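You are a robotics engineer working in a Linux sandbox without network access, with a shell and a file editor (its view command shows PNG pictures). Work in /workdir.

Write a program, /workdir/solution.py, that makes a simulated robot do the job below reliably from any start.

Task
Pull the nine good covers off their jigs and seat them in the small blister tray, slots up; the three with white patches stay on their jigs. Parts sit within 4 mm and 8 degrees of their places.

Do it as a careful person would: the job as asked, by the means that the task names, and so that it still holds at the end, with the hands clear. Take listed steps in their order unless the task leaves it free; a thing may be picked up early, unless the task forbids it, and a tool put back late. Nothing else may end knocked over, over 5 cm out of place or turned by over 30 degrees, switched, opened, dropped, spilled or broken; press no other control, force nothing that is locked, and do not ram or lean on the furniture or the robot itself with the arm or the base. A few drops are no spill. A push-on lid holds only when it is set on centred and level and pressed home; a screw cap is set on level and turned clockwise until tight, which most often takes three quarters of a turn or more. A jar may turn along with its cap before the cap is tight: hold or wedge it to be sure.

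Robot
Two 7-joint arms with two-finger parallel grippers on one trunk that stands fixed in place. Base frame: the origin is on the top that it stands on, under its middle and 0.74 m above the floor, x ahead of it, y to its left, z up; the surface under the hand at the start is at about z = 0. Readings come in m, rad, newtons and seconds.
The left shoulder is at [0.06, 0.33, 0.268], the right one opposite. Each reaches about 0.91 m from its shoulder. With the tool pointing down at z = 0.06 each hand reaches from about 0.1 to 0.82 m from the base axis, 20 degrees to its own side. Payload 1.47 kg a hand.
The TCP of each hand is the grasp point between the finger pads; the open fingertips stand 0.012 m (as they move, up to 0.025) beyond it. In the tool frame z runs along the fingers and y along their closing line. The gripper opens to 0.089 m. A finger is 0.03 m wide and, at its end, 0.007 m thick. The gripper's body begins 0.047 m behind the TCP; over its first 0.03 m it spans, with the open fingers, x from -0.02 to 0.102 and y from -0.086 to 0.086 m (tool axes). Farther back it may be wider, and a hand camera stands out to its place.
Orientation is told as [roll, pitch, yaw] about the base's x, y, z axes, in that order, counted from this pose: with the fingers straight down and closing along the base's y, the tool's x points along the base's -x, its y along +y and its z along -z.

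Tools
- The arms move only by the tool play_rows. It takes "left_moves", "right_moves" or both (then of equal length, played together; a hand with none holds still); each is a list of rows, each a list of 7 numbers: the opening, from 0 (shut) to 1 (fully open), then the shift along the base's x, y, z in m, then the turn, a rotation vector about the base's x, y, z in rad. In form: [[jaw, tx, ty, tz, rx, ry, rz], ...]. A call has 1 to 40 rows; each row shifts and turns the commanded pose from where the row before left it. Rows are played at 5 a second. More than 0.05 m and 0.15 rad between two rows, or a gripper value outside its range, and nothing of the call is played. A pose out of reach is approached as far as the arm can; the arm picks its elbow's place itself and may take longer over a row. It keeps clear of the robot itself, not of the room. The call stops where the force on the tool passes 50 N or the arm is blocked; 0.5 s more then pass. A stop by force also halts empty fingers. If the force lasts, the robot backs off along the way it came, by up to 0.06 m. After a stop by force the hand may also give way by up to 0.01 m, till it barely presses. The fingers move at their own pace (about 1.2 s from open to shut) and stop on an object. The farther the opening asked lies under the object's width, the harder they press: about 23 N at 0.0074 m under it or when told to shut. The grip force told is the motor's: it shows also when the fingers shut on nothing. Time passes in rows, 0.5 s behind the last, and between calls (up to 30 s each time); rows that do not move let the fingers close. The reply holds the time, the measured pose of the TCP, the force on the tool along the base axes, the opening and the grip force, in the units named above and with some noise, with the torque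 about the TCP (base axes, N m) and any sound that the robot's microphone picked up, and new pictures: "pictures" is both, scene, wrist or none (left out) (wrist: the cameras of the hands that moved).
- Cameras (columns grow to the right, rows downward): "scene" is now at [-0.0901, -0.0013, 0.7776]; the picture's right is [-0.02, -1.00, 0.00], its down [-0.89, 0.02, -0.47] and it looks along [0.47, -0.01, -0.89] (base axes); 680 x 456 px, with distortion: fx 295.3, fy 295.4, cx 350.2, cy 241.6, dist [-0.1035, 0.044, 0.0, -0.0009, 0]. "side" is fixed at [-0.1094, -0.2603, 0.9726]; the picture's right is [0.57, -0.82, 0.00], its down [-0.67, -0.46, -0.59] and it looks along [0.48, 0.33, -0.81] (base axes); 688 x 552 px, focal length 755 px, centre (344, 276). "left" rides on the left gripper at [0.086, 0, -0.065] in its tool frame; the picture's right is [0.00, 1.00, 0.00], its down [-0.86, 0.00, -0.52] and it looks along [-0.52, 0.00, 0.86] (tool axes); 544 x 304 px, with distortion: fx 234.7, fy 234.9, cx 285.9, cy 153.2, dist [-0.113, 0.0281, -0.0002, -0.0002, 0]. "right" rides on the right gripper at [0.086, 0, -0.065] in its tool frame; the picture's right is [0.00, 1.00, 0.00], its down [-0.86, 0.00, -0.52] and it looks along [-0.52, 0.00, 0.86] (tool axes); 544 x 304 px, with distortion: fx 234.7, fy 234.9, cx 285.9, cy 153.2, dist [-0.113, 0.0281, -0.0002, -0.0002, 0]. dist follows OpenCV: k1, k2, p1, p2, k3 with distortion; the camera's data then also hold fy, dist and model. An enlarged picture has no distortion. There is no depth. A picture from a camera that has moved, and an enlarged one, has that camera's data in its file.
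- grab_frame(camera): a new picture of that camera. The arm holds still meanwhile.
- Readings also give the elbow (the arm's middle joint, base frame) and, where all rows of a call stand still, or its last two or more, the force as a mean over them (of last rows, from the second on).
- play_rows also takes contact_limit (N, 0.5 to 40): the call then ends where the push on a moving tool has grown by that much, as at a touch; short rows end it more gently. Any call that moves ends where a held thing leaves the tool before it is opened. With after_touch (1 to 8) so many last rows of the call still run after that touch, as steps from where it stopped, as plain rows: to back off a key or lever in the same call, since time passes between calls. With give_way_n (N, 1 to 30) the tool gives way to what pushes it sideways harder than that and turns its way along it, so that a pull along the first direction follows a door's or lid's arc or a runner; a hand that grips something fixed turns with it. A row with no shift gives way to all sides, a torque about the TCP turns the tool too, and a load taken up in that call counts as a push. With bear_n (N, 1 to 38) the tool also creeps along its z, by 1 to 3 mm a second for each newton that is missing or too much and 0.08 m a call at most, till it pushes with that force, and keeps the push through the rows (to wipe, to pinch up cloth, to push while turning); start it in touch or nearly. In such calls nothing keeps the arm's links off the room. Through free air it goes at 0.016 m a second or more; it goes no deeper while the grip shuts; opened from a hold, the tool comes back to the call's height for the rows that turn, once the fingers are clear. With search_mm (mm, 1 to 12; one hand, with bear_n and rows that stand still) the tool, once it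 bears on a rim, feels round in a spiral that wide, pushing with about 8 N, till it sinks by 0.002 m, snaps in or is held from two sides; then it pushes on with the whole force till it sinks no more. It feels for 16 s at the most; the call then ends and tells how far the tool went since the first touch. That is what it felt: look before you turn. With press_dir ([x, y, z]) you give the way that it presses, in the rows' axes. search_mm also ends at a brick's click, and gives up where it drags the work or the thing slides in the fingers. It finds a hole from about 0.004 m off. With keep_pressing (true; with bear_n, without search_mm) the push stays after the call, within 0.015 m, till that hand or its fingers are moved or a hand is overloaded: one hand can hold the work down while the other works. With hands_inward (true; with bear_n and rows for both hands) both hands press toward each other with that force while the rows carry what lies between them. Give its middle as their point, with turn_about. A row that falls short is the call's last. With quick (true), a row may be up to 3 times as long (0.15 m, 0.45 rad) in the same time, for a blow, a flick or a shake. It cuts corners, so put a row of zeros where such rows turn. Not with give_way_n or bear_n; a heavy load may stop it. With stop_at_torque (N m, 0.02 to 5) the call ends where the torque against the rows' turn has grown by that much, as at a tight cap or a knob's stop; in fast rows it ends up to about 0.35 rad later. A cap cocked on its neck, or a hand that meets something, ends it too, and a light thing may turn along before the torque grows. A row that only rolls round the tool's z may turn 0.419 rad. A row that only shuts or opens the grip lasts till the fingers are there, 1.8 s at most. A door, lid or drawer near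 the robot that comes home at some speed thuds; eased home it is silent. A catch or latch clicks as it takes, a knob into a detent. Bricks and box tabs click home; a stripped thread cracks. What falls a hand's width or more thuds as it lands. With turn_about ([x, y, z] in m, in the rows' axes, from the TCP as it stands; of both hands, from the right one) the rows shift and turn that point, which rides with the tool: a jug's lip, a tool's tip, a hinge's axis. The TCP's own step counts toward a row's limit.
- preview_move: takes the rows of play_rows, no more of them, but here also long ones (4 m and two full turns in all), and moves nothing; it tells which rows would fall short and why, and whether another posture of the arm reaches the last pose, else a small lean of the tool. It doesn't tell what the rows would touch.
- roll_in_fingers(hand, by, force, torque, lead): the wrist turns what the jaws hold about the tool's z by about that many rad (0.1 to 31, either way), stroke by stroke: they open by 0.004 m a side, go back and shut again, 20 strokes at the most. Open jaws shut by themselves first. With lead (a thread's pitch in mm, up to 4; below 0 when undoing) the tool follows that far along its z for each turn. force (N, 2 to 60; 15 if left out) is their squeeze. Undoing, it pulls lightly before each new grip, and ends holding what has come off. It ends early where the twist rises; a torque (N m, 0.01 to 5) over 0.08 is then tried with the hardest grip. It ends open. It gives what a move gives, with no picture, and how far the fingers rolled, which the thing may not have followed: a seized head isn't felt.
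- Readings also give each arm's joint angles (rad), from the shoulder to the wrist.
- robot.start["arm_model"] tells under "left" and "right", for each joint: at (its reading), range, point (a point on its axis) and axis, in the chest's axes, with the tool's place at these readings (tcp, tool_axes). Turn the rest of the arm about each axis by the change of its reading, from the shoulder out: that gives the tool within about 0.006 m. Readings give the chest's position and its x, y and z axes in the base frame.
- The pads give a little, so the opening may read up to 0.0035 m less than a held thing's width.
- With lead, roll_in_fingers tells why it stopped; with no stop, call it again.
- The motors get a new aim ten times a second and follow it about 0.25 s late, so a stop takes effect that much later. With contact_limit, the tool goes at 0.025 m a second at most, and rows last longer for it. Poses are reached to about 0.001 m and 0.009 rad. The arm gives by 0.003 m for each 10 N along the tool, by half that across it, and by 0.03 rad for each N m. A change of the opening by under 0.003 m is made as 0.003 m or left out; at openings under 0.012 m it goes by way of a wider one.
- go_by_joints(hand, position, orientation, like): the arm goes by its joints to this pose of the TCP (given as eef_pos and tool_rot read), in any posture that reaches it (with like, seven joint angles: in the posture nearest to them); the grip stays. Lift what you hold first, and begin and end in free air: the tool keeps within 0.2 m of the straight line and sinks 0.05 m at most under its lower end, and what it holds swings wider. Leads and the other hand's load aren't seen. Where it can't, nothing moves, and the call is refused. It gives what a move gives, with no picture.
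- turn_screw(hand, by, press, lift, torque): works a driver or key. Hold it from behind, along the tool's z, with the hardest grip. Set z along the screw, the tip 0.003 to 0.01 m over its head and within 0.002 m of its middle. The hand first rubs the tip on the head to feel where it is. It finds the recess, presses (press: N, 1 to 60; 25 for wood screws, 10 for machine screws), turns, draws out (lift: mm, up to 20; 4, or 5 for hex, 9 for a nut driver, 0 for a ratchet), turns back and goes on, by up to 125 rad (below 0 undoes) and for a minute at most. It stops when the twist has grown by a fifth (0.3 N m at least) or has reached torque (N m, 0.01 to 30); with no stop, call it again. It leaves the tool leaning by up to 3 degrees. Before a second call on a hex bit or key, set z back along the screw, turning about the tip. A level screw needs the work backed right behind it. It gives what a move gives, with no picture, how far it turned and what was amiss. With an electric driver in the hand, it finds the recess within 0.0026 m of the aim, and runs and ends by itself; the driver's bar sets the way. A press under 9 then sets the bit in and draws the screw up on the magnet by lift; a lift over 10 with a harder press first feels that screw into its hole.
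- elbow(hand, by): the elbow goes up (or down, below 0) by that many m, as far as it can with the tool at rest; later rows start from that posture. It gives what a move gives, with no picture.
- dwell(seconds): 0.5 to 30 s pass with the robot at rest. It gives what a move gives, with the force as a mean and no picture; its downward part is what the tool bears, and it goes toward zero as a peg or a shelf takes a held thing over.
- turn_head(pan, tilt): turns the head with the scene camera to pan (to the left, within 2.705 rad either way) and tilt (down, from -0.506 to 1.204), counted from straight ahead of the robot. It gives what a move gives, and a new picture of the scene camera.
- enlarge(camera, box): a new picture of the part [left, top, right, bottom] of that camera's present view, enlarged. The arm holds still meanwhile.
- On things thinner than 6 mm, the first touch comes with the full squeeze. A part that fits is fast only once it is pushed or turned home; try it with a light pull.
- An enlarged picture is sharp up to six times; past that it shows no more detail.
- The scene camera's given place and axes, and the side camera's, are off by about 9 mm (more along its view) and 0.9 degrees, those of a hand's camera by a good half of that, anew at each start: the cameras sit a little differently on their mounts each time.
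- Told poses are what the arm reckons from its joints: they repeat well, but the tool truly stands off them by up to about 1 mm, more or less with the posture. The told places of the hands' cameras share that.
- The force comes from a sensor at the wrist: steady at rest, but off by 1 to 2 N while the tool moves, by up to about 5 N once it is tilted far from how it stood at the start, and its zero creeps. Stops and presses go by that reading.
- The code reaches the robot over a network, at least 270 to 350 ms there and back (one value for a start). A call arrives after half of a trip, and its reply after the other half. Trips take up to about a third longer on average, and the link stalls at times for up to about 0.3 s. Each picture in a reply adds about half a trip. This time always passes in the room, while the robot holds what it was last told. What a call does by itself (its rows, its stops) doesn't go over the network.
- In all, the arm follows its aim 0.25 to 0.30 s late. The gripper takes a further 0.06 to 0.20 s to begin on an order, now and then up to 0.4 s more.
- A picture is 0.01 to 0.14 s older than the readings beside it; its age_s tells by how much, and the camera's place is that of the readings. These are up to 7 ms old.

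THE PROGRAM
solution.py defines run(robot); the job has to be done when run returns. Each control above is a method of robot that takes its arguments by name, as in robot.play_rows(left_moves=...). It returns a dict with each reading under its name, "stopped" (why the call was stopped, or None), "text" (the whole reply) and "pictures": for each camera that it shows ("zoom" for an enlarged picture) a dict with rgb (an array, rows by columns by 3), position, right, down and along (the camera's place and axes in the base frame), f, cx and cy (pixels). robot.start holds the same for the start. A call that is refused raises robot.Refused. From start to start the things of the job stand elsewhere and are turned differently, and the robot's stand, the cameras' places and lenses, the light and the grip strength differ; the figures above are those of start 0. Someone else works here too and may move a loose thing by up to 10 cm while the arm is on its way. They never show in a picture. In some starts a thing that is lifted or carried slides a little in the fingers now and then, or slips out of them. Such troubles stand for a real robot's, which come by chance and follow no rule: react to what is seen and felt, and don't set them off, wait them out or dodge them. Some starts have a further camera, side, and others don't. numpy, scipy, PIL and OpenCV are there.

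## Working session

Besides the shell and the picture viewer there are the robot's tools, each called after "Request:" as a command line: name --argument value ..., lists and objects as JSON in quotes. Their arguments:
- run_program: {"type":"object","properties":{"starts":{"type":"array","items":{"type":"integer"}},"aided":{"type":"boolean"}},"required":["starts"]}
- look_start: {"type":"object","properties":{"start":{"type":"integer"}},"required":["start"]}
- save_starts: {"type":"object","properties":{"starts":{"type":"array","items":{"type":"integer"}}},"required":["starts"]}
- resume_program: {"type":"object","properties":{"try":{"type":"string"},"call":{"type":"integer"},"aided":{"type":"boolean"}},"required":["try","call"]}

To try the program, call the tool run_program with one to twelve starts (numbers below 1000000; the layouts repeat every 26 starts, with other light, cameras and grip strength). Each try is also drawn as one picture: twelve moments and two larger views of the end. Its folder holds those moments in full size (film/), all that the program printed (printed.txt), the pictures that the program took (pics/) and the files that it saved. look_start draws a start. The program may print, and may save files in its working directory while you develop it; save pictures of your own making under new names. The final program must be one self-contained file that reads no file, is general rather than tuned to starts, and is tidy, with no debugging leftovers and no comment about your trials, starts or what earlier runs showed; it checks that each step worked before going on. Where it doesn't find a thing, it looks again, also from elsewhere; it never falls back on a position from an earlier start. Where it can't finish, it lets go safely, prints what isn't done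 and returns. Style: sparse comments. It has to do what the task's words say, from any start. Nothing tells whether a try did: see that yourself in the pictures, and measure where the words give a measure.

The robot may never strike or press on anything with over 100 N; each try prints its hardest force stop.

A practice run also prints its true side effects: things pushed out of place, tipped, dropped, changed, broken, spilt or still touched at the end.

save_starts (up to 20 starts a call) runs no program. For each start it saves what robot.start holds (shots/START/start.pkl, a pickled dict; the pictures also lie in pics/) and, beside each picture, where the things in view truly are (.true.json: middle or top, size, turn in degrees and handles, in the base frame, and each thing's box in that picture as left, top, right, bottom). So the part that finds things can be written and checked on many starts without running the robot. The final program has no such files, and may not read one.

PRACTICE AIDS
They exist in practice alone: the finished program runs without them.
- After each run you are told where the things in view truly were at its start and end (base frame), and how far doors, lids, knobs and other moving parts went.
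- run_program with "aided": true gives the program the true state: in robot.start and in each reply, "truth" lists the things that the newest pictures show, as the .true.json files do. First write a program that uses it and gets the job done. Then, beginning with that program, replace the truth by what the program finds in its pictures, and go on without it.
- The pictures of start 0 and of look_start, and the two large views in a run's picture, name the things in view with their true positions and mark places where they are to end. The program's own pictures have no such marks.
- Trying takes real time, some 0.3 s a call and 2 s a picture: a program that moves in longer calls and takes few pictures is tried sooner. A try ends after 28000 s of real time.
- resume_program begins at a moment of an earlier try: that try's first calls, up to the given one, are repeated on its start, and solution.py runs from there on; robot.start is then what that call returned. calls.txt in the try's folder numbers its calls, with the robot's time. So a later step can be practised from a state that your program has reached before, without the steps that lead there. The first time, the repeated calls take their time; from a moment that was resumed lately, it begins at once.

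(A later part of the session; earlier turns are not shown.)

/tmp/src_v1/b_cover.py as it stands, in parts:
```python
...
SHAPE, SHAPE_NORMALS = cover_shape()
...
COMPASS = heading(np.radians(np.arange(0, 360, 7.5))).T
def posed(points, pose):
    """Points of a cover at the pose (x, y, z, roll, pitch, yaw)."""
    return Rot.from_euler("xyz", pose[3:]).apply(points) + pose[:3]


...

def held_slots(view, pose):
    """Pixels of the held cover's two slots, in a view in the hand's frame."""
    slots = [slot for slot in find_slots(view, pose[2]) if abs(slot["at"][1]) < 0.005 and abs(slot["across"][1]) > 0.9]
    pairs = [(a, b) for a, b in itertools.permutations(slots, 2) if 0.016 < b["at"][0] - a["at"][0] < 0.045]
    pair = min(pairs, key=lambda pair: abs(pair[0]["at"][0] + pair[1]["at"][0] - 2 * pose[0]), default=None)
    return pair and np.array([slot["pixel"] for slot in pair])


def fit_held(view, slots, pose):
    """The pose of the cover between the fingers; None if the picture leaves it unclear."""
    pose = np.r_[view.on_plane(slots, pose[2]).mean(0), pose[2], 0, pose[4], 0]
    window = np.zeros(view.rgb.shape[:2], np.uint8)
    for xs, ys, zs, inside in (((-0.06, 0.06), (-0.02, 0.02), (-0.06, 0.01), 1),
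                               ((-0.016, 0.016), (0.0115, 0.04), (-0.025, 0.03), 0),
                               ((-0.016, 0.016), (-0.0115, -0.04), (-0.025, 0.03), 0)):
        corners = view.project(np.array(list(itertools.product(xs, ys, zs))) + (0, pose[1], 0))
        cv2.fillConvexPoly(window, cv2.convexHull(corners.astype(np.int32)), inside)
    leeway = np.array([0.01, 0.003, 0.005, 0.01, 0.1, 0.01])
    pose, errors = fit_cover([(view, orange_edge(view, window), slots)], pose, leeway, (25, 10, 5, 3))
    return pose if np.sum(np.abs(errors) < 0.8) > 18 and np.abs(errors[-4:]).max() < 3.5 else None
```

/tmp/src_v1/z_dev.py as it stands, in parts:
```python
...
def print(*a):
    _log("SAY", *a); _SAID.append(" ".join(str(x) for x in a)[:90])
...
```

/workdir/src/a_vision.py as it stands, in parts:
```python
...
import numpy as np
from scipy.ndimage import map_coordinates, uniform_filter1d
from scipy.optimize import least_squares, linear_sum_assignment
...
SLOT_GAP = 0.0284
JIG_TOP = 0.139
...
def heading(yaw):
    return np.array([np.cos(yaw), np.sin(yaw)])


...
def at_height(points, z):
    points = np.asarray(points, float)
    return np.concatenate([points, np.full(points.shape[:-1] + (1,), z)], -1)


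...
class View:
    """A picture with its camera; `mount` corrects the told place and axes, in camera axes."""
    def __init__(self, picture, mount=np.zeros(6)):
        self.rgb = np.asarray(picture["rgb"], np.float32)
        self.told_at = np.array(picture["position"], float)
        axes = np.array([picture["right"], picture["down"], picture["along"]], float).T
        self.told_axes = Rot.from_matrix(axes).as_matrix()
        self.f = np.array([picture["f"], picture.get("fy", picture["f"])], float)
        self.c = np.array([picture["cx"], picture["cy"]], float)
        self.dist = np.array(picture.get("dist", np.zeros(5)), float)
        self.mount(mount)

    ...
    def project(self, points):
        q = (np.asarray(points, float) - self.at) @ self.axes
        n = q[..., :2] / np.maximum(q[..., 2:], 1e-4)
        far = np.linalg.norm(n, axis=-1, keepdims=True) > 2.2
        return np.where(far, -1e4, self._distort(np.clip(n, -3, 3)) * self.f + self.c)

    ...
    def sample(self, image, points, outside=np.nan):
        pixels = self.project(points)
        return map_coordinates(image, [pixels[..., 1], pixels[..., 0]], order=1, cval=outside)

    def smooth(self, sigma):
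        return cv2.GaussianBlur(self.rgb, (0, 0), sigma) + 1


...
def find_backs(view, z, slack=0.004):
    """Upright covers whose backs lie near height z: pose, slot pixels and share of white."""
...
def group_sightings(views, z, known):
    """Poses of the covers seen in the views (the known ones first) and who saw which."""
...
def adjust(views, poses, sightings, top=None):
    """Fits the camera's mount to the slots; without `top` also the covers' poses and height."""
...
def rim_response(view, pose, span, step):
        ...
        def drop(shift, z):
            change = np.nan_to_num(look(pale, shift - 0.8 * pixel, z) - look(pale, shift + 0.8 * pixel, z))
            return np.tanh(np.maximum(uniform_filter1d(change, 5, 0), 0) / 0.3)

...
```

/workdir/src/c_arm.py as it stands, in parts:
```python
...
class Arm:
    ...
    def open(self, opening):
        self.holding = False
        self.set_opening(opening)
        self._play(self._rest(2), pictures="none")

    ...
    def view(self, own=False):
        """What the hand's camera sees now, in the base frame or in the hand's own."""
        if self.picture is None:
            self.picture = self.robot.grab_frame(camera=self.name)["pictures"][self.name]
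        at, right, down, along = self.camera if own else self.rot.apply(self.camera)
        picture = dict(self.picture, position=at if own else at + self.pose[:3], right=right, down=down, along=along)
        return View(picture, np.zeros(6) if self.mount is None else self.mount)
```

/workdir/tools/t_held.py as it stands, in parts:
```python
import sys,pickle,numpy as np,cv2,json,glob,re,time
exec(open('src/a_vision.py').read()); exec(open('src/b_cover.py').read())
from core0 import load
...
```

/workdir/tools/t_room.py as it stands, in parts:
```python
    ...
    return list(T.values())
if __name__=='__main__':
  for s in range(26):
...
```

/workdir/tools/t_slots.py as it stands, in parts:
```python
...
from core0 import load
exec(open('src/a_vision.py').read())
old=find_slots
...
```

View /tmp/m.png

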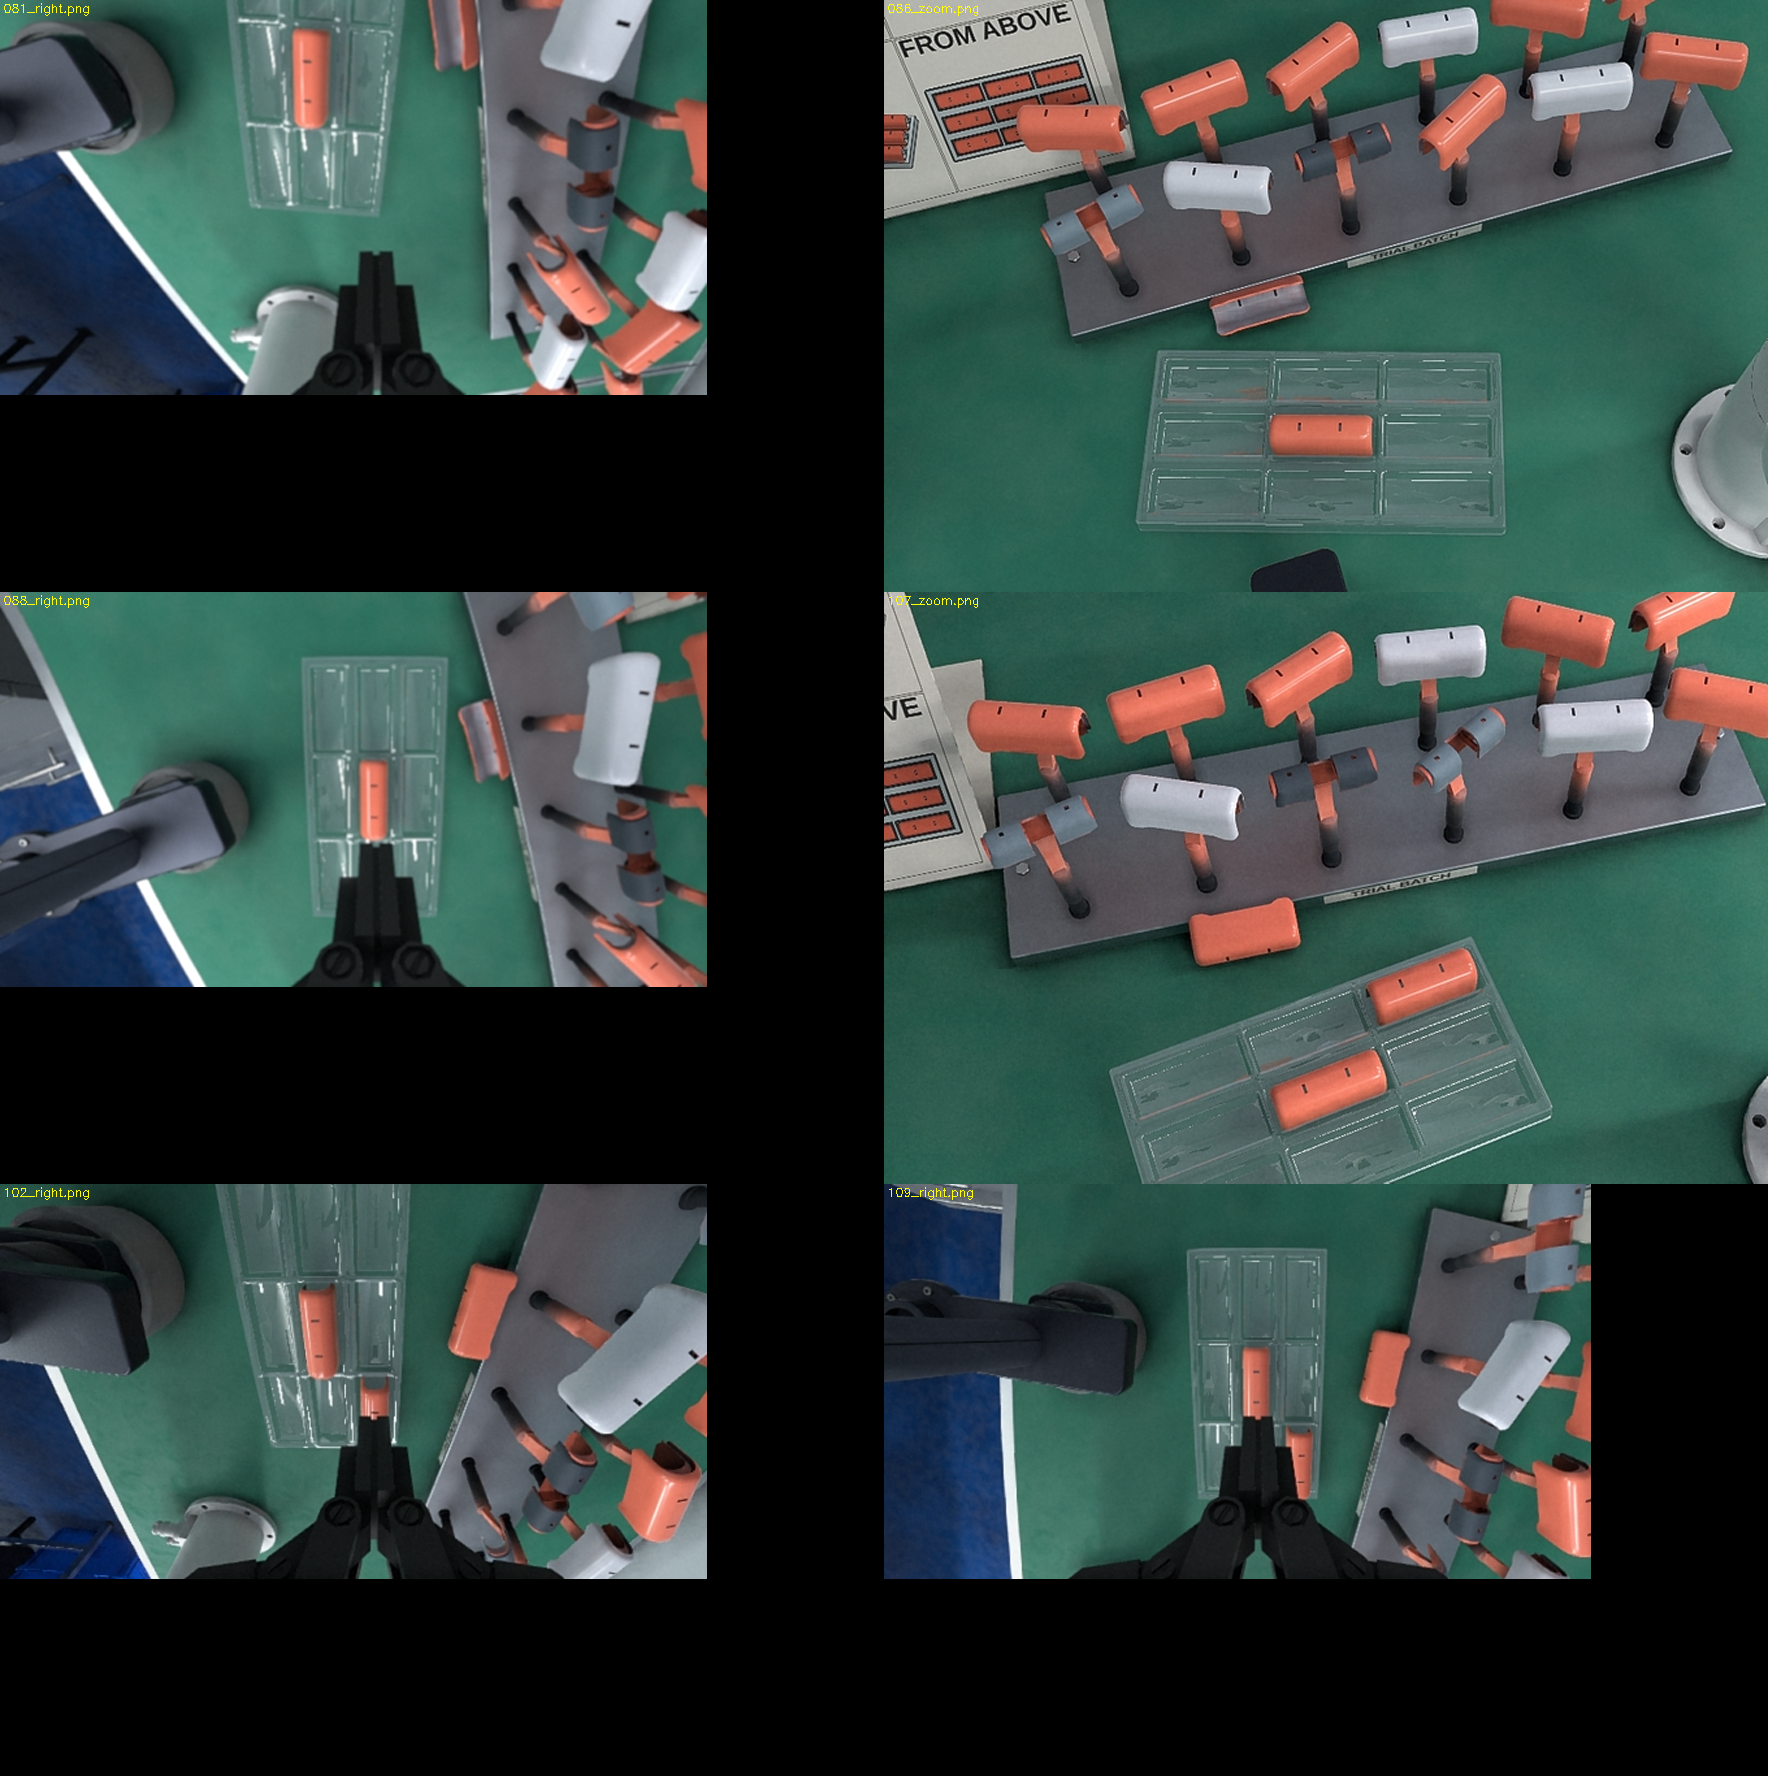

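```bash
cd /workdir && cat > tools/runio.py <<'EOF'
import re,glob,json,numpy as np,cv2
def load(f):
    p=json.load(open(f.replace('.png','.json'))); p['rgb']=cv2.imread(f)[...,::-1].copy(); return p
def wrist_pics(d):
    """list of dict(file, hand, pos, rot, op, line, truth)"""
    files=[f for f in sorted(glob.glob(d+'/pics/*.png'),key=lambda f:int(f.split('/')[-1].split('_')[0])) if re.search(r'_(left|right)\.png',f) and '/000_' not in f]
    L=open(d+'/log.txt').read().split('\n'); out=[]; last={}
    for i,l in enumerate(L):
        m=re.search(r'#\d+ ([lr]) \d+ (\[[^\]]*\]) (\[[^\]]*\]) F \[[^\]]*\] op (\S+)',l)
        h=None
        if m:
            last[m.group(1)]=dict(pos=eval(m.group(2)),rot=eval(m.group(3)),op=float(m.group(4)))
            if ' PIC' in l: h=m.group(1)
        g=re.search(r'grab_frame \{camera=([lr])',l)
        if g: h=g.group(1)
        if h: out.append(dict(last[h],hand=h,line=i,after=L[i+1:i+7]))
    assert len(out)==len(files),(len(out),len(files))
    for o,f in zip(out,files): o['file']=f
    return out
EOF
cat > tools/t_held2.py <<'EOF'
import sys,pickle,numpy as np,cv2,json,glob,re,time,os
exec(open('src/a_vision.py').read()); exec(open('src/b_cover.py').read())
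from runio import *
np.set_printoptions(precision=1,suppress=True,linewidth=200)
def calib(files):
    views=[View(load(f)) for f in files]
    for v in views: v.backs=find_backs(v,JIG_TOP)
    poses,s=group_sightings(views,JIG_TOP,[])
    return adjust(views,poses,s)[:3]
def cases(d):
    W=wrist_pics(d); h=W[0]['hand']
    m=calib([w['file'] for w in W[:5]])[0]
    out=[]
    for w in W:
        if w['hand']==h and abs(w['op']-.0245)<.002:
            p=load(w['file']); R=Rot.from_euler('xyz',w['rot']).inv()
            p['position']=R.apply(np.array(p['position'])-w['pos'])
            for k in('right','down','along'): p[k]=R.apply(p[k])
            tr=[l for l in w['after'] if 'TRUE good' in l]; t=None
            for l in tr:
                c=np.array(eval(re.search(r'\[[^\]]*\]',l).group(0)))
                if np.hypot(*(c-w['pos'])[:2])<.015: t=R.apply(c-w['pos'])+(0,0,.0155)
            out.append((w['file'],p,m,t))
    return out
if __name__=='__main__':
    if not os.path.exists('/tmp/held.pkl'):
        pickle.dump([c for d in sorted(glob.glob('runs/012*')) for c in cases(d)],open('/tmp/held.pkl','wb'))
    C=pickle.load(open('/tmp/held.pkl','rb')); print(len(C)); bad=[]
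    for f,p,m,t in C:
        v=View(p,m); prior=np.array([0,0,-.005,0,0,0.])
        s=held_slots(v,prior)
        r=None if s is None else fit_held(v,s,prior)
        if r is None:
            print(f,'slots' if s is None else 'fit',None if t is None else t*1000); bad.append((f,v,s))
    ims=[]
    for f,v,s in bad[::max(1,len(bad)//12)][:12]:
        im=cv2.resize(v.rgb[130:,230:345,::-1].astype(np.uint8),None,fx=2,fy=2,interpolation=cv2.INTER_CUBIC)
        if s is not None:
            for q in s: cv2.circle(im,tuple(((q-(230,130))*2).astype(int)),3,(255,255,0),1)
        cv2.putText(im,f[9:].replace('/pics',''),(2,10),0,.35,(0,255,255)); ims.append(im)
    while len(ims)%6: ims.append(ims[0]*0)
    cv2.imwrite('/tmp/m.png',np.vstack([np.hstack(ims[i:i+6]) for i in range(0,len(ims),6)]))
EOF
PYTHONPATH=tools python3 tools/t_held2.py | cut -c1-100 | head -50
```

```text
Traceback (most recent call last):
  File "/workdir/tools/t_held2.py", line 1, in <module>
    import sys,pickle,numpy as np,cv2,json,glob,re,time,os
ModuleNotFoundError: No module named 'cv2'
```

```bash
cd /workdir && echo $PYTHONPATH; python3 tools/t_held2.py | cut -c1-100 | head -50
```

```text
256
runs/012_start29/pics/075_left.png slots [-0.1  0.8 -5.6]
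runs/012_start29/pics/079_left.png slots [ 0.4  0.8 -5.5]
runs/012_start29/pics/109_left.png slots [-0.5 -0.2 -5.9]
runs/012_start29/pics/122_left.png slots [ 0.3  0.6 -4.9]
runs/012_start29/pics/126_left.png fit [ 0.3  1.  -5.7]
runs/012_start29/pics/142_left.png slots [ 0.   0.9 -6. ]
runs/012_start29/pics/155_left.png slots [ 0.3  0.5 -5.1]
runs/012_start29/pics/159_left.png fit [ 0.2  1.  -4.8]
runs/012_start29/pics/175_left.png slots [ 0.2  0.8 -5.9]
runs/012_start29/pics/187_left.png slots [-0.8  0.2 -5.5]
runs/012_start29/pics/196_left.png slots [-0.8  1.  -5.5]
runs/012_start29/pics/200_left.png slots [-0.7 -0.1 -4.7]
runs/012_start29/pics/219_left.png fit [ 0.4  0.6 -5.8]
runs/012_start29/pics/231_left.png fit [-1.3  0.5 -3.6]
runs/012_start29/pics/235_left.png fit [-0.9  0.5 -3.9]
runs/012_start29/pics/238_left.png fit None
runs/012_start29/pics/241_left.png fit [-1.   0.3 -3.9]
runs/012_start29/pics/244_left.png fit [-0.4  0.3 -3.3]
runs/012_start32/pics/050_right.png slots [ 1.3  0.1 -6.7]
runs/012_start32/pics/098_right.png slots [ 0.5 -0.2 -6.5]
runs/012_start32/pics/102_right.png slots [ 2.  -0.5 -5.9]
runs/012_start32/pics/115_right.png slots [ 0.7 -0.1 -7.1]
runs/012_start32/pics/119_right.png fit [ 0.5 -0.2 -6.4]
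runs/012_start32/pics/132_right.png slots [ 0.5 -0.3 -7. ]
runs/012_start32/pics/136_right.png fit [-0.  -0.3 -7. ]
runs/012_start32/pics/148_right.png slots [ 0.2  0.3 -6.8]
runs/012_start32/pics/165_right.png slots [ 0.7 -1.  -6.6]
runs/012_start32/pics/169_right.png fit [ 0.5 -0.4 -6.9]
runs/012_start32/pics/181_right.png slots [ 0.1  0.4 -6.9]
runs/012_start32/pics/185_right.png slots [ 0.2  0.3 -6.9]
runs/012_start32/pics/200_right.png slots [ 1.7  0.  -7.2]
runs/012_start32/pics/204_right.png slots [ 1.4  0.3 -6.5]
runs/012_start37/pics/037_right.png slots [-0.5 -0.5 -1.2]
runs/012_start37/pics/042_right.png slots [-1.1  0.6 -1.6]
runs/012_start37/pics/072_right.png slots [-0.  -0.5 -5.4]
runs/012_start37/pics/077_right.png slots [ 0.3 -0.3 -4.7]
runs/012_start37/pics/126_right.png slots [ 0.2 -0.5 -5. ]
runs/012_start37/pics/130_right.png slots [-0.1 -0.4 -4.8]
runs/012_start37/pics/153_right.png slots [ 0.2 -0.7 -4.2]
runs/012_start37/pics/157_right.png slots [-0.6 -0.1 -4.9]
runs/012_start37/pics/173_right.png slots [ 0.3 -0.6 -4.5]
runs/012_start37/pics/177_right.png slots [-0.1 -0.2 -3.7]
runs/012_start37/pics/199_right.png slots [-0.2 -0.7 -4.5]
runs/012_start37/pics/203_right.png slots [ 0.4 -0.1 -4.6]
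runs/012_start37/pics/225_right.png slots [-0.1 -0.  -4.9]
runs/012_start37/pics/229_right.png slots [ 0.2 -0.4 -4.6]
runs/012_start37/pics/255_right.png slots [ 0.3  0.2 -4.2]
runs/012_start37/pics/258_right.png slots [ 0.5 -0.6 -4.7]
runs/012_start44/pics/042_right.png slots [ 0.8 -0.1 -3.7]
```

View /tmp/m.png

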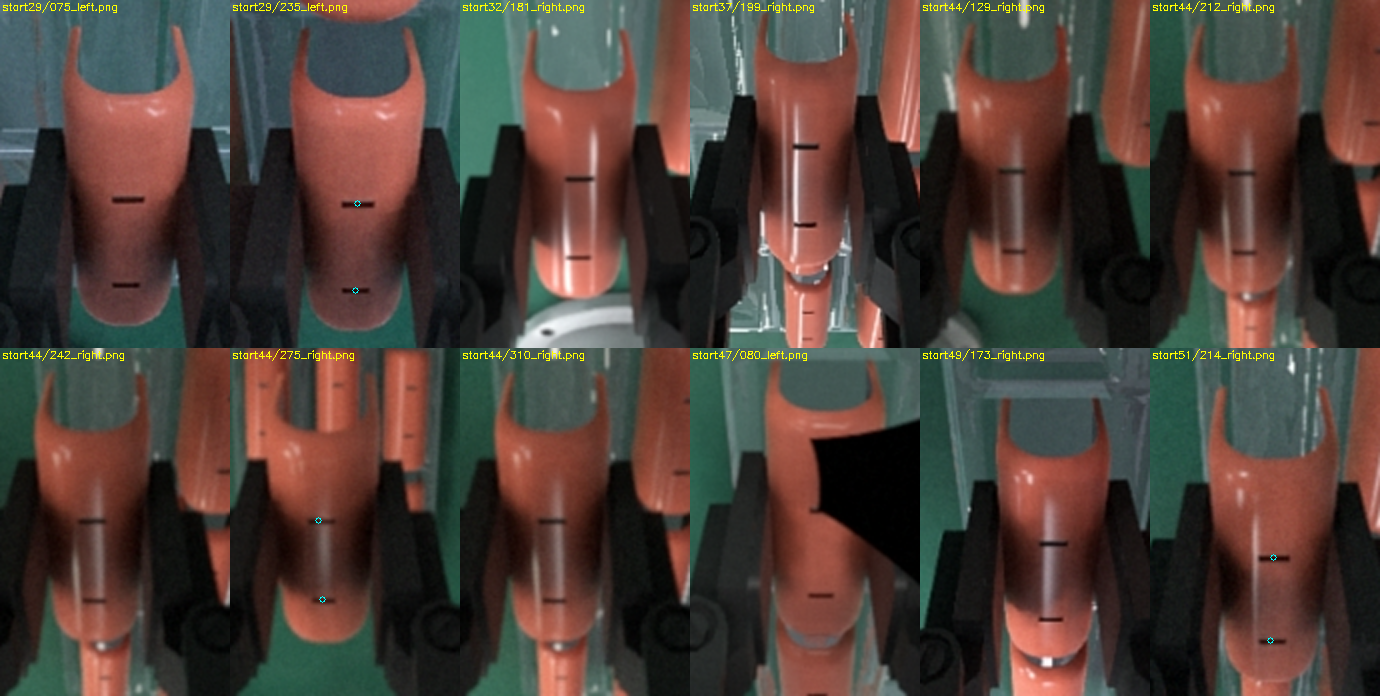

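```bash
cd /workdir && python3 - <<'EOF'
s=open('src/b_cover.py').read()
a=s.index('def held_slots'); b=s.index('def fit_held')
new='''def held_slots(view, pose):
    """Pixels of the held cover's two slots, in a view in the hand's frame."""
    xs, ys = np.arange(-0.04, 0.04, 0.0002), np.arange(-0.0065, 0.0065, 0.0002)
    grid = at_height(np.stack(np.meshgrid(xs, ys, indexing="ij"), -1), pose[2])
    red, green = (view.sample(view.smooth(0.5)[..., k], grid, 1.0) for k in (0, 1))
    ground = grey_closing(red, (21, 1))
    dark = uniform_filter(1 - red / ground, (5, 27))
    warm = minimum_filter(uniform_filter(red / green, (9, 45)), (41, 1)) > 1.08
    peaks = grid[(dark == maximum_filter(dark, (31, 131))) & (dark > 0.14) & warm & (np.abs(ys) < 0.004)]
    pairs = [(a, b) for a, b in itertools.combinations(peaks, 2) if 0.018 < b[0] - a[0] < 0.04]
    pair = min(pairs, key=lambda pair: abs(pair[0][0] + pair[1][0] - 2 * pose[0]), default=None)
    return pair and view.project(pair)


'''
open('src/b_cover.py','w').write(s[:a]+new+s[b:])
s=open('src/a_vision.py').read()
s=s.replace("from scipy.ndimage import map_coordinates, uniform_filter1d","from scipy.ndimage import grey_closing, map_coordinates, maximum_filter, minimum_filter, uniform_filter")
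s=s.replace("uniform_filter1d(change, 5, 0)","uniform_filter(change, (5, 1))")
open('src/a_vision.py','w').write(s)
EOF
cat > tools/t_held3.py <<'EOF'
exec(open('tools/t_held2.py').read().split("if __name__")[0])
C=pickle.load(open('/tmp/held.pkl','rb')); rows=[]; bad=[]
_f=fit_cover; keep={}
def fit_cover(*a):
    r=_f(*a); keep['r']=r; return r
for f,p,m,t in C:
    v=View(p,m); prior=np.array([0,0,-.005,0,0,0.])
    s=held_slots(v,prior)
    if s is None: print(f,'slots'); bad.append((f,v,s,None)); continue
    r=fit_held(v,s,prior); q,e=keep['r']
    err=(q[:3]-t)*1000 if t is not None else np.full(3,np.nan)
    rows.append(np.r_[err,np.degrees(q[4:]),r is not None])
    if r is None or np.abs(err).max()>2.5 or abs(q[4])>.06: print(f[9:],'ok' if r is not None else 'REJ',q[:3]*1000,np.degrees(q[4:]),'err',err,(np.abs(e)<.8).sum(),e[-4:]); bad.append((f,v,s,q))
rows=np.array(rows); print(len(rows),'mean',np.nanmean(rows,0),'sd',np.nanstd(rows,0))
ims=[]
for f,v,s,q in bad[::max(1,len(bad)//12)][:12]:
    im=cv2.resize(v.rgb[130:,230:345,::-1].astype(np.uint8),None,fx=1.5,fy=1.5,interpolation=cv2.INTER_CUBIC)
    if s is not None:
        for z in s: cv2.circle(im,tuple(((z-(230,130))*1.5).astype(int)),3,(255,255,0),1)
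        cv2.polylines(im,[cv2.convexHull(((v.project(posed(SHAPE,q))-(230,130))*1.5).astype(np.int32))],True,(255,255,0),1)
    cv2.putText(im,f[9:].replace('/pics',''),(2,10),0,.35,(0,255,255)); ims.append(im)
while len(ims)%6: ims.append(ims[0]*0)
cv2.imwrite('/tmp/m.png',np.vstack([np.hstack(ims[i:i+6]) for i in range(0,len(ims),6)]))
EOF
python3 tools/t_held3.py | cut -c1-150 | tail -40
```

```text
start51/pics/109_right.png REJ [-1.   0.2 -2.1] [-6.9 -0.2] err [-1.5  0.1  1.8] 27 [ 0.  -0.4 -0.3 25. ]
start51/pics/143_right.png REJ [-0.9 -0.1 -1.8] [-7.3  0.3] err [-1.1  0.2  2.3] 25 [ 0.1 -0.2  0.1 25.3]
start51/pics/159_right.png ok [ 3.5  0.1 -6.8] [-0.6 -0.2] err [ 3.3  0.1 -2.8] 40 [ 0.3  0.  -0.4  0.5]
start51/pics/175_right.png REJ [-0.8  0.3 -2.8] [-6.9 -0.1] err [-1.3 -0.1  1.6] 25 [ 0.1 -0.2 -0.1 26.1]
start51/pics/188_right.png REJ [ 0.   0.1 -3.3] [-3.2 -0.1] err [-1.3  0.4  0.6] 26 [ 0.1 -0.2 -0.2 13.1]
start51/pics/191_right.png REJ [-11.   -0.4   4.1] [5.4 0.3] err [-11.3  -0.4   8.3] 14 [-0.1 -0.2  0.3  2.3]
start51/pics/196_right.png REJ [-0.1  0.  -3.1] [-3.1 -0. ] err [-0.5  0.   1. ] 26 [-0.1 -0.2 -0.1 13.3]
start51/pics/198_right.png ok [ 6.9  0.6 -8.7] [-2.  -0.1] err [ 5.7  0.6 -4.8] 26 [-0.   0.1 -0.1 -0.3]
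start51/pics/201_right.png REJ [ 0.3  0.1 -3.2] [-3.2  0. ] err [-0.8  0.6  0.7] 27 [-0.2 -0.2  0.1 13.2]
start51/pics/205_right.png REJ [-0.1  0.1 -3.6] [-3.5 -0. ] err [-0.7 -0.2  0.2] 26 [ 0.  -0.2  0.  14. ]
start51/pics/207_right.png REJ [-11.   -0.1   4.1] [5.4 0.5] err [-11.7  -0.2   8. ] 9 [ 0.  -0.2  0.   2.2]
start51/pics/209_right.png REJ [ 0.1 -0.1 -3.4] [-3.7 -0.2] err [-1.   0.5  1.2] 26 [ 0.2 -0.2 -0.4 14.2]
start51/pics/214_right.png REJ [ 0.1  0.3 -3.3] [-3.3 -0.1] err [-0.8  0.4  0.6] 24 [ 0.  -0.2 -0.2 13.4]
start51/pics/216_right.png REJ [-10.9  -0.1   3.8] [5.8 0.5] err [nan nan nan] 12 [ 0.2 -0.1 -0.1  1.3]
start51/pics/220_right.png REJ [-10.8   0.1   4. ] [5.4 0.5] err [-12.    0.1   8. ] 18 [-0.  -0.2  0.1  2.2]
start51/pics/222_right.png REJ [-0.1  0.1 -3.4] [-3.6 -0. ] err [nan nan nan] 26 [-0.  -0.2  0.  13.8]
start51/pics/225_right.png REJ [-10.9   0.1   3.9] [ 5.5 -0.3] err [nan nan nan] 13 [ 2.1 -0.1 -0.3  2.5]
start51/pics/227_right.png REJ [ 0.3  0.3 -3.6] [-3.5 -0. ] err [-0.2  0.2  0.5] 27 [ 0.  -0.2  0.  13.3]
start51/pics/229_right.png REJ [-10.9   0.    4.1] [5.3 0.2] err [-11.8  -0.    8.4] 16 [ 0.  -0.2 -0.   2.9]
start51/pics/231_right.png REJ [-0.2  0.2 -3.3] [-3.8 -0.1] err [nan nan nan] 25 [ 0.1 -0.1 -0.3 14.8]
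start51/pics/235_right.png REJ [-0.1  0.1 -3.5] [-3.4 -0.1] err [-0.7  0.5  0.8] 25 [ 0.2 -0.2 -0.1 14. ]
start51/pics/238_right.png REJ [-10.9   0.1   4. ] [ 5.6 -0.1] err [nan nan nan] 13 [ 0.8 -0.1 -0.5  3.1]
start51/pics/240_right.png REJ [-0.2  0.4 -3.2] [-3.4 -0.3] err [nan nan nan] 24 [-0.3 -0.2  0.2 14.5]
start51/pics/242_right.png REJ [-11.1  -0.1   4.5] [ 5.7 -0.8] err [-11.8   0.2   8.5] 11 [ 1.4 -0.1 -2.6  2.2]
start51/pics/244_right.png REJ [-0.3  0.2 -3.1] [-3.6  0.3] err [nan nan nan] 24 [ 0.1 -0.2 -0.1 14.7]
start51/pics/246_right.png REJ [-10.7  -0.3   4. ] [5.8 0.5] err [nan nan nan] 9 [ 0.  -0.2 -0.1  1.5]
start51/pics/248_right.png REJ [-0.1 -0.1 -3.2] [-3.7 -0.1] err [-1.4  0.3  0.7] 25 [ 0.1 -0.2 -0.1 15.3]
start51/pics/253_right.png REJ [-0.2 -0.2 -3.5] [-3.5  0.3] err [nan nan nan] 26 [ 0.1 -0.2 -0.  14.3]
start51/pics/255_right.png ok [ 4.8  0.2 -7.5] [-1.2 -0.1] err [ 4.  -0.1 -3.4] 26 [ 0.  -0.  -0.2  0.1]
start51/pics/257_right.png REJ [-0.2 -0.  -3.5] [-3.4  0.4] err [nan nan nan] 27 [ 0.  -0.2  0.1 14. ]
start51/pics/261_right.png REJ [-0.1  0.3 -3.4] [-3.6 -0. ] err [-0.6  0.3  1.3] 25 [-0.  -0.2  0.  14.8]
start51/pics/266_right.png REJ [-0.   0.3 -3.5] [-3.6  0.1] err [nan nan nan] 25 [-0.2 -0.2  0.3 13.9]
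start51/pics/270_right.png REJ [-0.2 -0.2 -3.1] [-3.9 -0.2] err [nan nan nan] 25 [ 0.2 -0.2 -0.4 16.1]
start51/pics/274_right.png REJ [-0.3  0.2 -3.3] [-3.5  0.3] err [-1.2  0.7  1. ] 26 [ 0.1 -0.2 -0.1 13.9]
start51/pics/279_right.png REJ [-0.2  0.1 -3.1] [-3.9 -0.1] err [-1.2 -0.2  1.5] 24 [ 0.  -0.2 -0.  15.2]
start51/pics/287_right.png REJ [-0.2  0.2 -3.4] [-3.7  0.3] err [nan nan nan] 26 [ 0.2 -0.2 -0.1 14.8]
start51/pics/294_right.png ok [ 4.8  0.2 -7.6] [-1.4 -0.1] err [ 3.9  0.4 -3. ] 26 [ 0.   0.1 -0.1 -0.2]
start51/pics/296_right.png REJ [-0.5 -0.1 -3.2] [-3.9 -0.2] err [-1.5  0.   1. ] 24 [ 0.2 -0.2 -0.3 15.1]
start51/pics/302_right.png REJ [-4.1  0.4 -1.6] [ 2.7 -1.8] err [-4.6  0.1  2.2] 15 [ 7.   0.  -0.7  0.3]
255 mean [-1.   0.2  0.2 -0.5  0.   0.6] sd [ 5.1  1.1 13.8  3.7  0.4  0.5]
```

View /tmp/m.png

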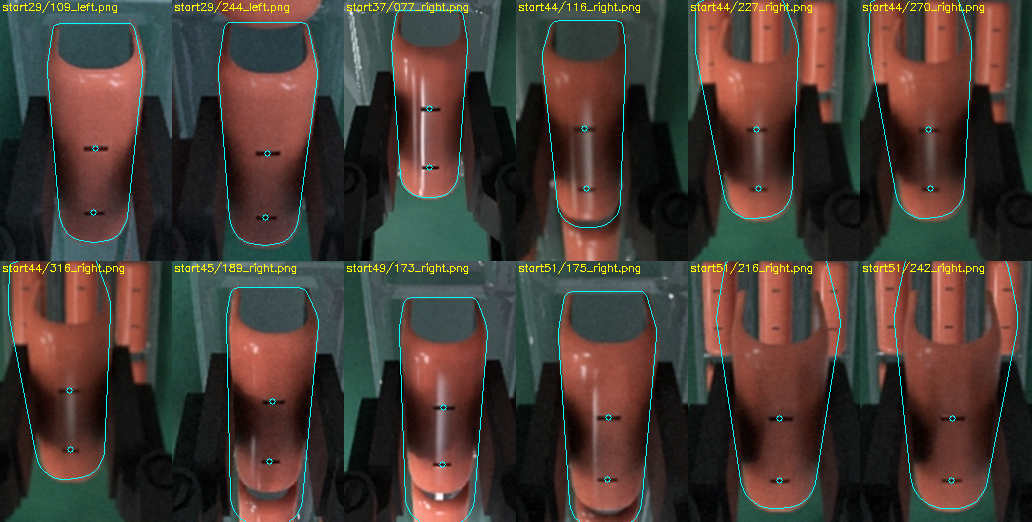

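```bash
cd /workdir && cp src/b_cover.py /tmp/b_cover_old.py && cat > /tmp/new_held.py <<'EOF'
def orangeness(view, sigma):
    rgb = view.smooth(sigma)
    return np.clip((rgb[..., 0] / rgb[..., 1] - 1.2) / 0.7 + 0.5, 0, 1)


def fit_held2(view, slots, pitch, gaps=(0.0,)):
    """The pose between the fingers that has these slots and the clearest outline, near the last pitch."""
    orange, rays = orangeness(view, 0.6), view.rays(slots)
    best = (-np.inf, None)
    for tilt, stretch in itertools.product(pitch + np.arange(-0.45, 0.45, 0.01), gaps):
        depths = np.linalg.solve(rays[:, ::2].T * (-1, 1), (SLOT_GAP + stretch) * heading(-tilt))
        pose = np.r_[view.at + depths @ rays / 2, 0, tilt, 0]
        pixels = view.project(posed(SHAPE, pose))
        rim = pixels[(pixels @ COMPASS.T).argmax(0)]
        inner, outer = (map_coordinates(orange, (rim + k * COMPASS).T[::-1], order=1) for k in (-1.2, 1.2))
        score = np.sum(inner - outer) - 15 * abs(tilt - pitch) - 1500 * abs(stretch)
        if score > best[0]:
            best = (score, pose)
    return best
EOF
cat > tools/t_held4.py <<'EOF'
exec(open('tools/t_held2.py').read().split("if __name__")[0])
exec(open('/tmp/new_held.py').read())
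C=pickle.load(open('/tmp/held.pkl','rb'))
for gaps in ((0.,),np.arange(-3,4)*.00015):
  rows=[];names=[]; t0=time.time()
  for f,p,m,t in C:
    v=View(p,m); prior=np.array([0,0,-.005,0,0,0.])
    s=held_slots(v,prior)
    if s is None or t is None: continue
    sc,q=fit_held2(v,s,0.,gaps)
    rows.append(np.r_[(q[:3]-t)*1000,np.degrees(q[4]),sc]); names.append(f.split('/')[1])
    if np.abs(rows[-1][:3]).max()>3 or abs(q[4])>.06: print(f[9:],q[:3]*1000,rows[-1])
  rows=np.array(rows); names=np.array(names)
  for n in sorted(set(names)): r=rows[names==n]; print(n,len(r),'mean',r.mean(0),'sd',r.std(0),'minscore %.1f'%r[:,4].min())
  print((time.time()-t0)/len(C))
EOF
python3 tools/t_held4.py | cut -c1-150 | tail -60
```

```text
start32/pics/044_right.png [ 2.7  1.4 -8. ] [   8.1   -0.4 -155.     0.    25.4]
start32/pics/047_right.png [ 3.1  1.6 -8. ] [-42.9   4.  104.3   0.   26.1]
start32/pics/136_right.png [ 3.1  1.1 -9.4] [ 3.1  1.4 -2.4 -0.6 13.1]
start37/pics/130_right.png [ 2.4 -0.6 -8.5] [ 2.5 -0.2 -3.7 -1.1 17.5]
start44/pics/047_right.png [ 1.3 -0.2 -6.9] [ 0.2 -0.5 -3.2 -0.6 19.8]
start44/pics/133_right.png [ 3.2 -0.5 -8.6] [ 1.7  0.  -4.  -1.7 20.8]
start44/pics/150_right.png [ 2.2 -0.6 -7.3] [ 1.5 -0.9 -3.8 -1.1 11.9]
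start44/pics/166_right.png [ 2.7 -0.5 -8.3] [ 0.8 -0.5 -3.6 -1.1 21.8]
start44/pics/183_right.png [ 2.1 -0.4 -8.3] [ 0.8 -0.5 -3.5 -1.1 12. ]
start44/pics/205_right.png [ 1.4 -0.3 -6.7] [ 0.3  0.  -3.2  0.6 18. ]
start44/pics/214_right.png [ 1.4 -0.2 -6.7] [ 0.6 -0.3 -3.   0.6 17.8]
start44/pics/291_right.png [ 2.3 -0.4 -7.6] [ 0.8  0.  -3.7  0.  18.9]
start44/pics/304_right.png [ 2.1 -0.3 -7.1] [ 0.9 -0.3 -3.3  0.  18.9]
start45/pics/038_right.png [ 4.8  0.7 -8.3] [ 4.2  0.6 -3.5 -0.6 21.6]
start45/pics/071_right.png [ 4.4  0.8 -8.3] [ 4.   1.2 -3.2 -0.6 23. ]
start45/pics/157_right.png [ 5.   1.  -8.7] [ 4.5  1.  -3.6 -1.1 23.2]
start45/pics/173_right.png [ 5.   0.8 -8.3] [ 3.5  1.3 -3.4 -0.6 14.9]
start49/pics/073_right.png [ 4.4  1.2 -8.4] [ 3.6  0.7 -3.7 -1.1 24.4]
start49/pics/090_right.png [ 2.9  1.2 -7.9] [ 2.1  1.5 -3.1 -0.6 14.5]
start49/pics/141_right.png [ 3.3  1.1 -8.4] [ 2.5  2.  -3.3 -0.6 14.6]
start49/pics/157_right.png [ 3.7  1.3 -8.3] [ 3.5  1.  -3.3 -1.1 23.4]
start51/pics/159_right.png [ 3.9  0.2 -7.1] [ 3.7  0.2 -3.1 -0.6 27.2]
012_start29 24 mean [ 0.6 -1.6  0.4 -0.2 23.1] sd [0.8 0.3 0.6 0.5 4.4] minscore 13.1
012_start32 19 mean [-0.3  1.3 -4.1 -0.3 22.6] sd [10.2  0.9 42.7  0.4  4.7] minscore 13.1
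012_start37 16 mean [ 1.  -0.1 -1.9 -0.4 26.1] sd [0.8 0.3 0.8 0.5 5.7] minscore 17.5
012_start44 44 mean [-0.1 -0.4 -2.4  0.2 19.7] sd [0.7 0.4 0.7 0.6 2.9] minscore 11.9
012_start45 18 mean [ 2.2  0.8 -2.   0.  24. ] sd [1.2 0.3 1.  0.5 5.5] minscore 14.2
012_start47 17 mean [ 0.9  1.8  1.5  0.4 26.1] sd [0.6 0.4 0.4 0.5 3.8] minscore 19.6
012_start49 18 mean [ 1.2  1.3 -1.8  0.  24.3] sd [1.1 0.3 1.  0.6 5.6] minscore 14.5
012_start51 41 mean [ 1.5  0.3 -1.9 -0.1 24. ] sd [0.6 0.3 0.5 0.2 4.5] minscore 13.6
0.026090456172823906
start32/pics/044_right.png [ 2.7  1.4 -8. ] [   8.1   -0.4 -155.     0.    25.4]
start32/pics/047_right.png [ 2.1  1.5 -7.3] [-43.9   4.  105.    0.   27.8]
start32/pics/054_right.png [ 3.9  1.1 -9. ] [ 3.1  1.3 -2.5 -1.1 20.4]
start32/pics/119_right.png [ 3.6  1.2 -8.9] [ 3.1  1.4 -2.5 -1.1 16. ]
start37/pics/130_right.png [ 1.9 -0.6 -8.1] [ 2.  -0.2 -3.3 -1.1 18. ]
start37/pics/177_right.png [ 2.2 -0.3 -6.9] [ 2.3 -0.1 -3.2 -0.6 25.8]
start44/pics/047_right.png [ 1.4 -0.2 -7. ] [ 0.3 -0.5 -3.3 -1.1 19.9]
start44/pics/083_right.png [ 0.8 -0.2 -7. ] [ 0.3 -0.2 -3.1 -1.1 21.8]
start44/pics/133_right.png [ 2.7 -0.5 -8.2] [ 1.3  0.1 -3.6 -1.7 21. ]
start44/pics/150_right.png [ 2.3 -0.6 -7.3] [ 1.6 -0.9 -3.8 -1.7 12.3]
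start44/pics/166_right.png [ 2.2 -0.5 -7.9] [ 0.4 -0.5 -3.2 -1.1 22. ]
start44/pics/183_right.png [ 1.7 -0.4 -8. ] [ 0.4 -0.5 -3.2 -1.7 12.8]
start45/pics/038_right.png [ 4.5  0.6 -8.1] [ 3.9  0.5 -3.3 -1.1 22.2]
start45/pics/071_right.png [ 3.9  0.7 -7.9] [ 3.6  1.2 -2.8 -0.6 23.6]
start45/pics/157_right.png [ 5.   1.  -8.7] [ 4.5  1.  -3.6 -1.1 23.2]
start45/pics/173_right.png [ 4.7  0.7 -8.1] [ 3.2  1.3 -3.2 -1.1 15.5]
start49/pics/073_right.png [ 3.9  1.2 -8. ] [ 3.   0.7 -3.3 -1.1 24.6]
start49/pics/141_right.png [ 3.   1.1 -8.2] [ 2.2  2.  -3.1 -1.1 15.6]
start51/pics/159_right.png [ 3.5  0.2 -6.8] [ 3.2  0.2 -2.8 -0.6 27.5]
start51/pics/175_right.png [ 3.   0.4 -7.4] [ 2.4  0.  -3.1  0.  13.7]
012_start29 24 mean [ 0.7 -1.6  0.3  0.4 25.7] sd [0.9 0.3 0.7 0.5 4.3] minscore 16.5
012_start32 19 mean [-0.4  1.3 -4.  -0.5 22.9] sd [10.4  0.8 42.8  0.5  4.8] minscore 13.4
012_start37 16 mean [ 1.1 -0.1 -1.9 -0.5 26.3] sd [0.8 0.3 0.8 0.4 5.8] minscore 17.5
012_start44 44 mean [-0.3 -0.4 -2.2 -0.3 20.7] sd [0.6 0.4 0.6 0.5 2.9] minscore 12.3
012_start45 18 mean [ 2.1  0.8 -2.  -0.4 24.9] sd [1.  0.3 0.9 0.5 5.8] minscore 15.0
012_start47 17 mean [ 1.   1.8  1.4  0.6 26.9] sd [0.6 0.4 0.5 0.4 3.5] minscore 21.7
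012_start49 18 mean [ 1.   1.3 -1.6 -0.2 25.2] sd [1.  0.3 0.9 0.6 6. ] minscore 14.9
012_start51 41 mean [ 1.4  0.3 -1.8 -0.1 24.3] sd [0.6 0.3 0.6 0.3 4.5] minscore 13.7
0.10704860277473927
```

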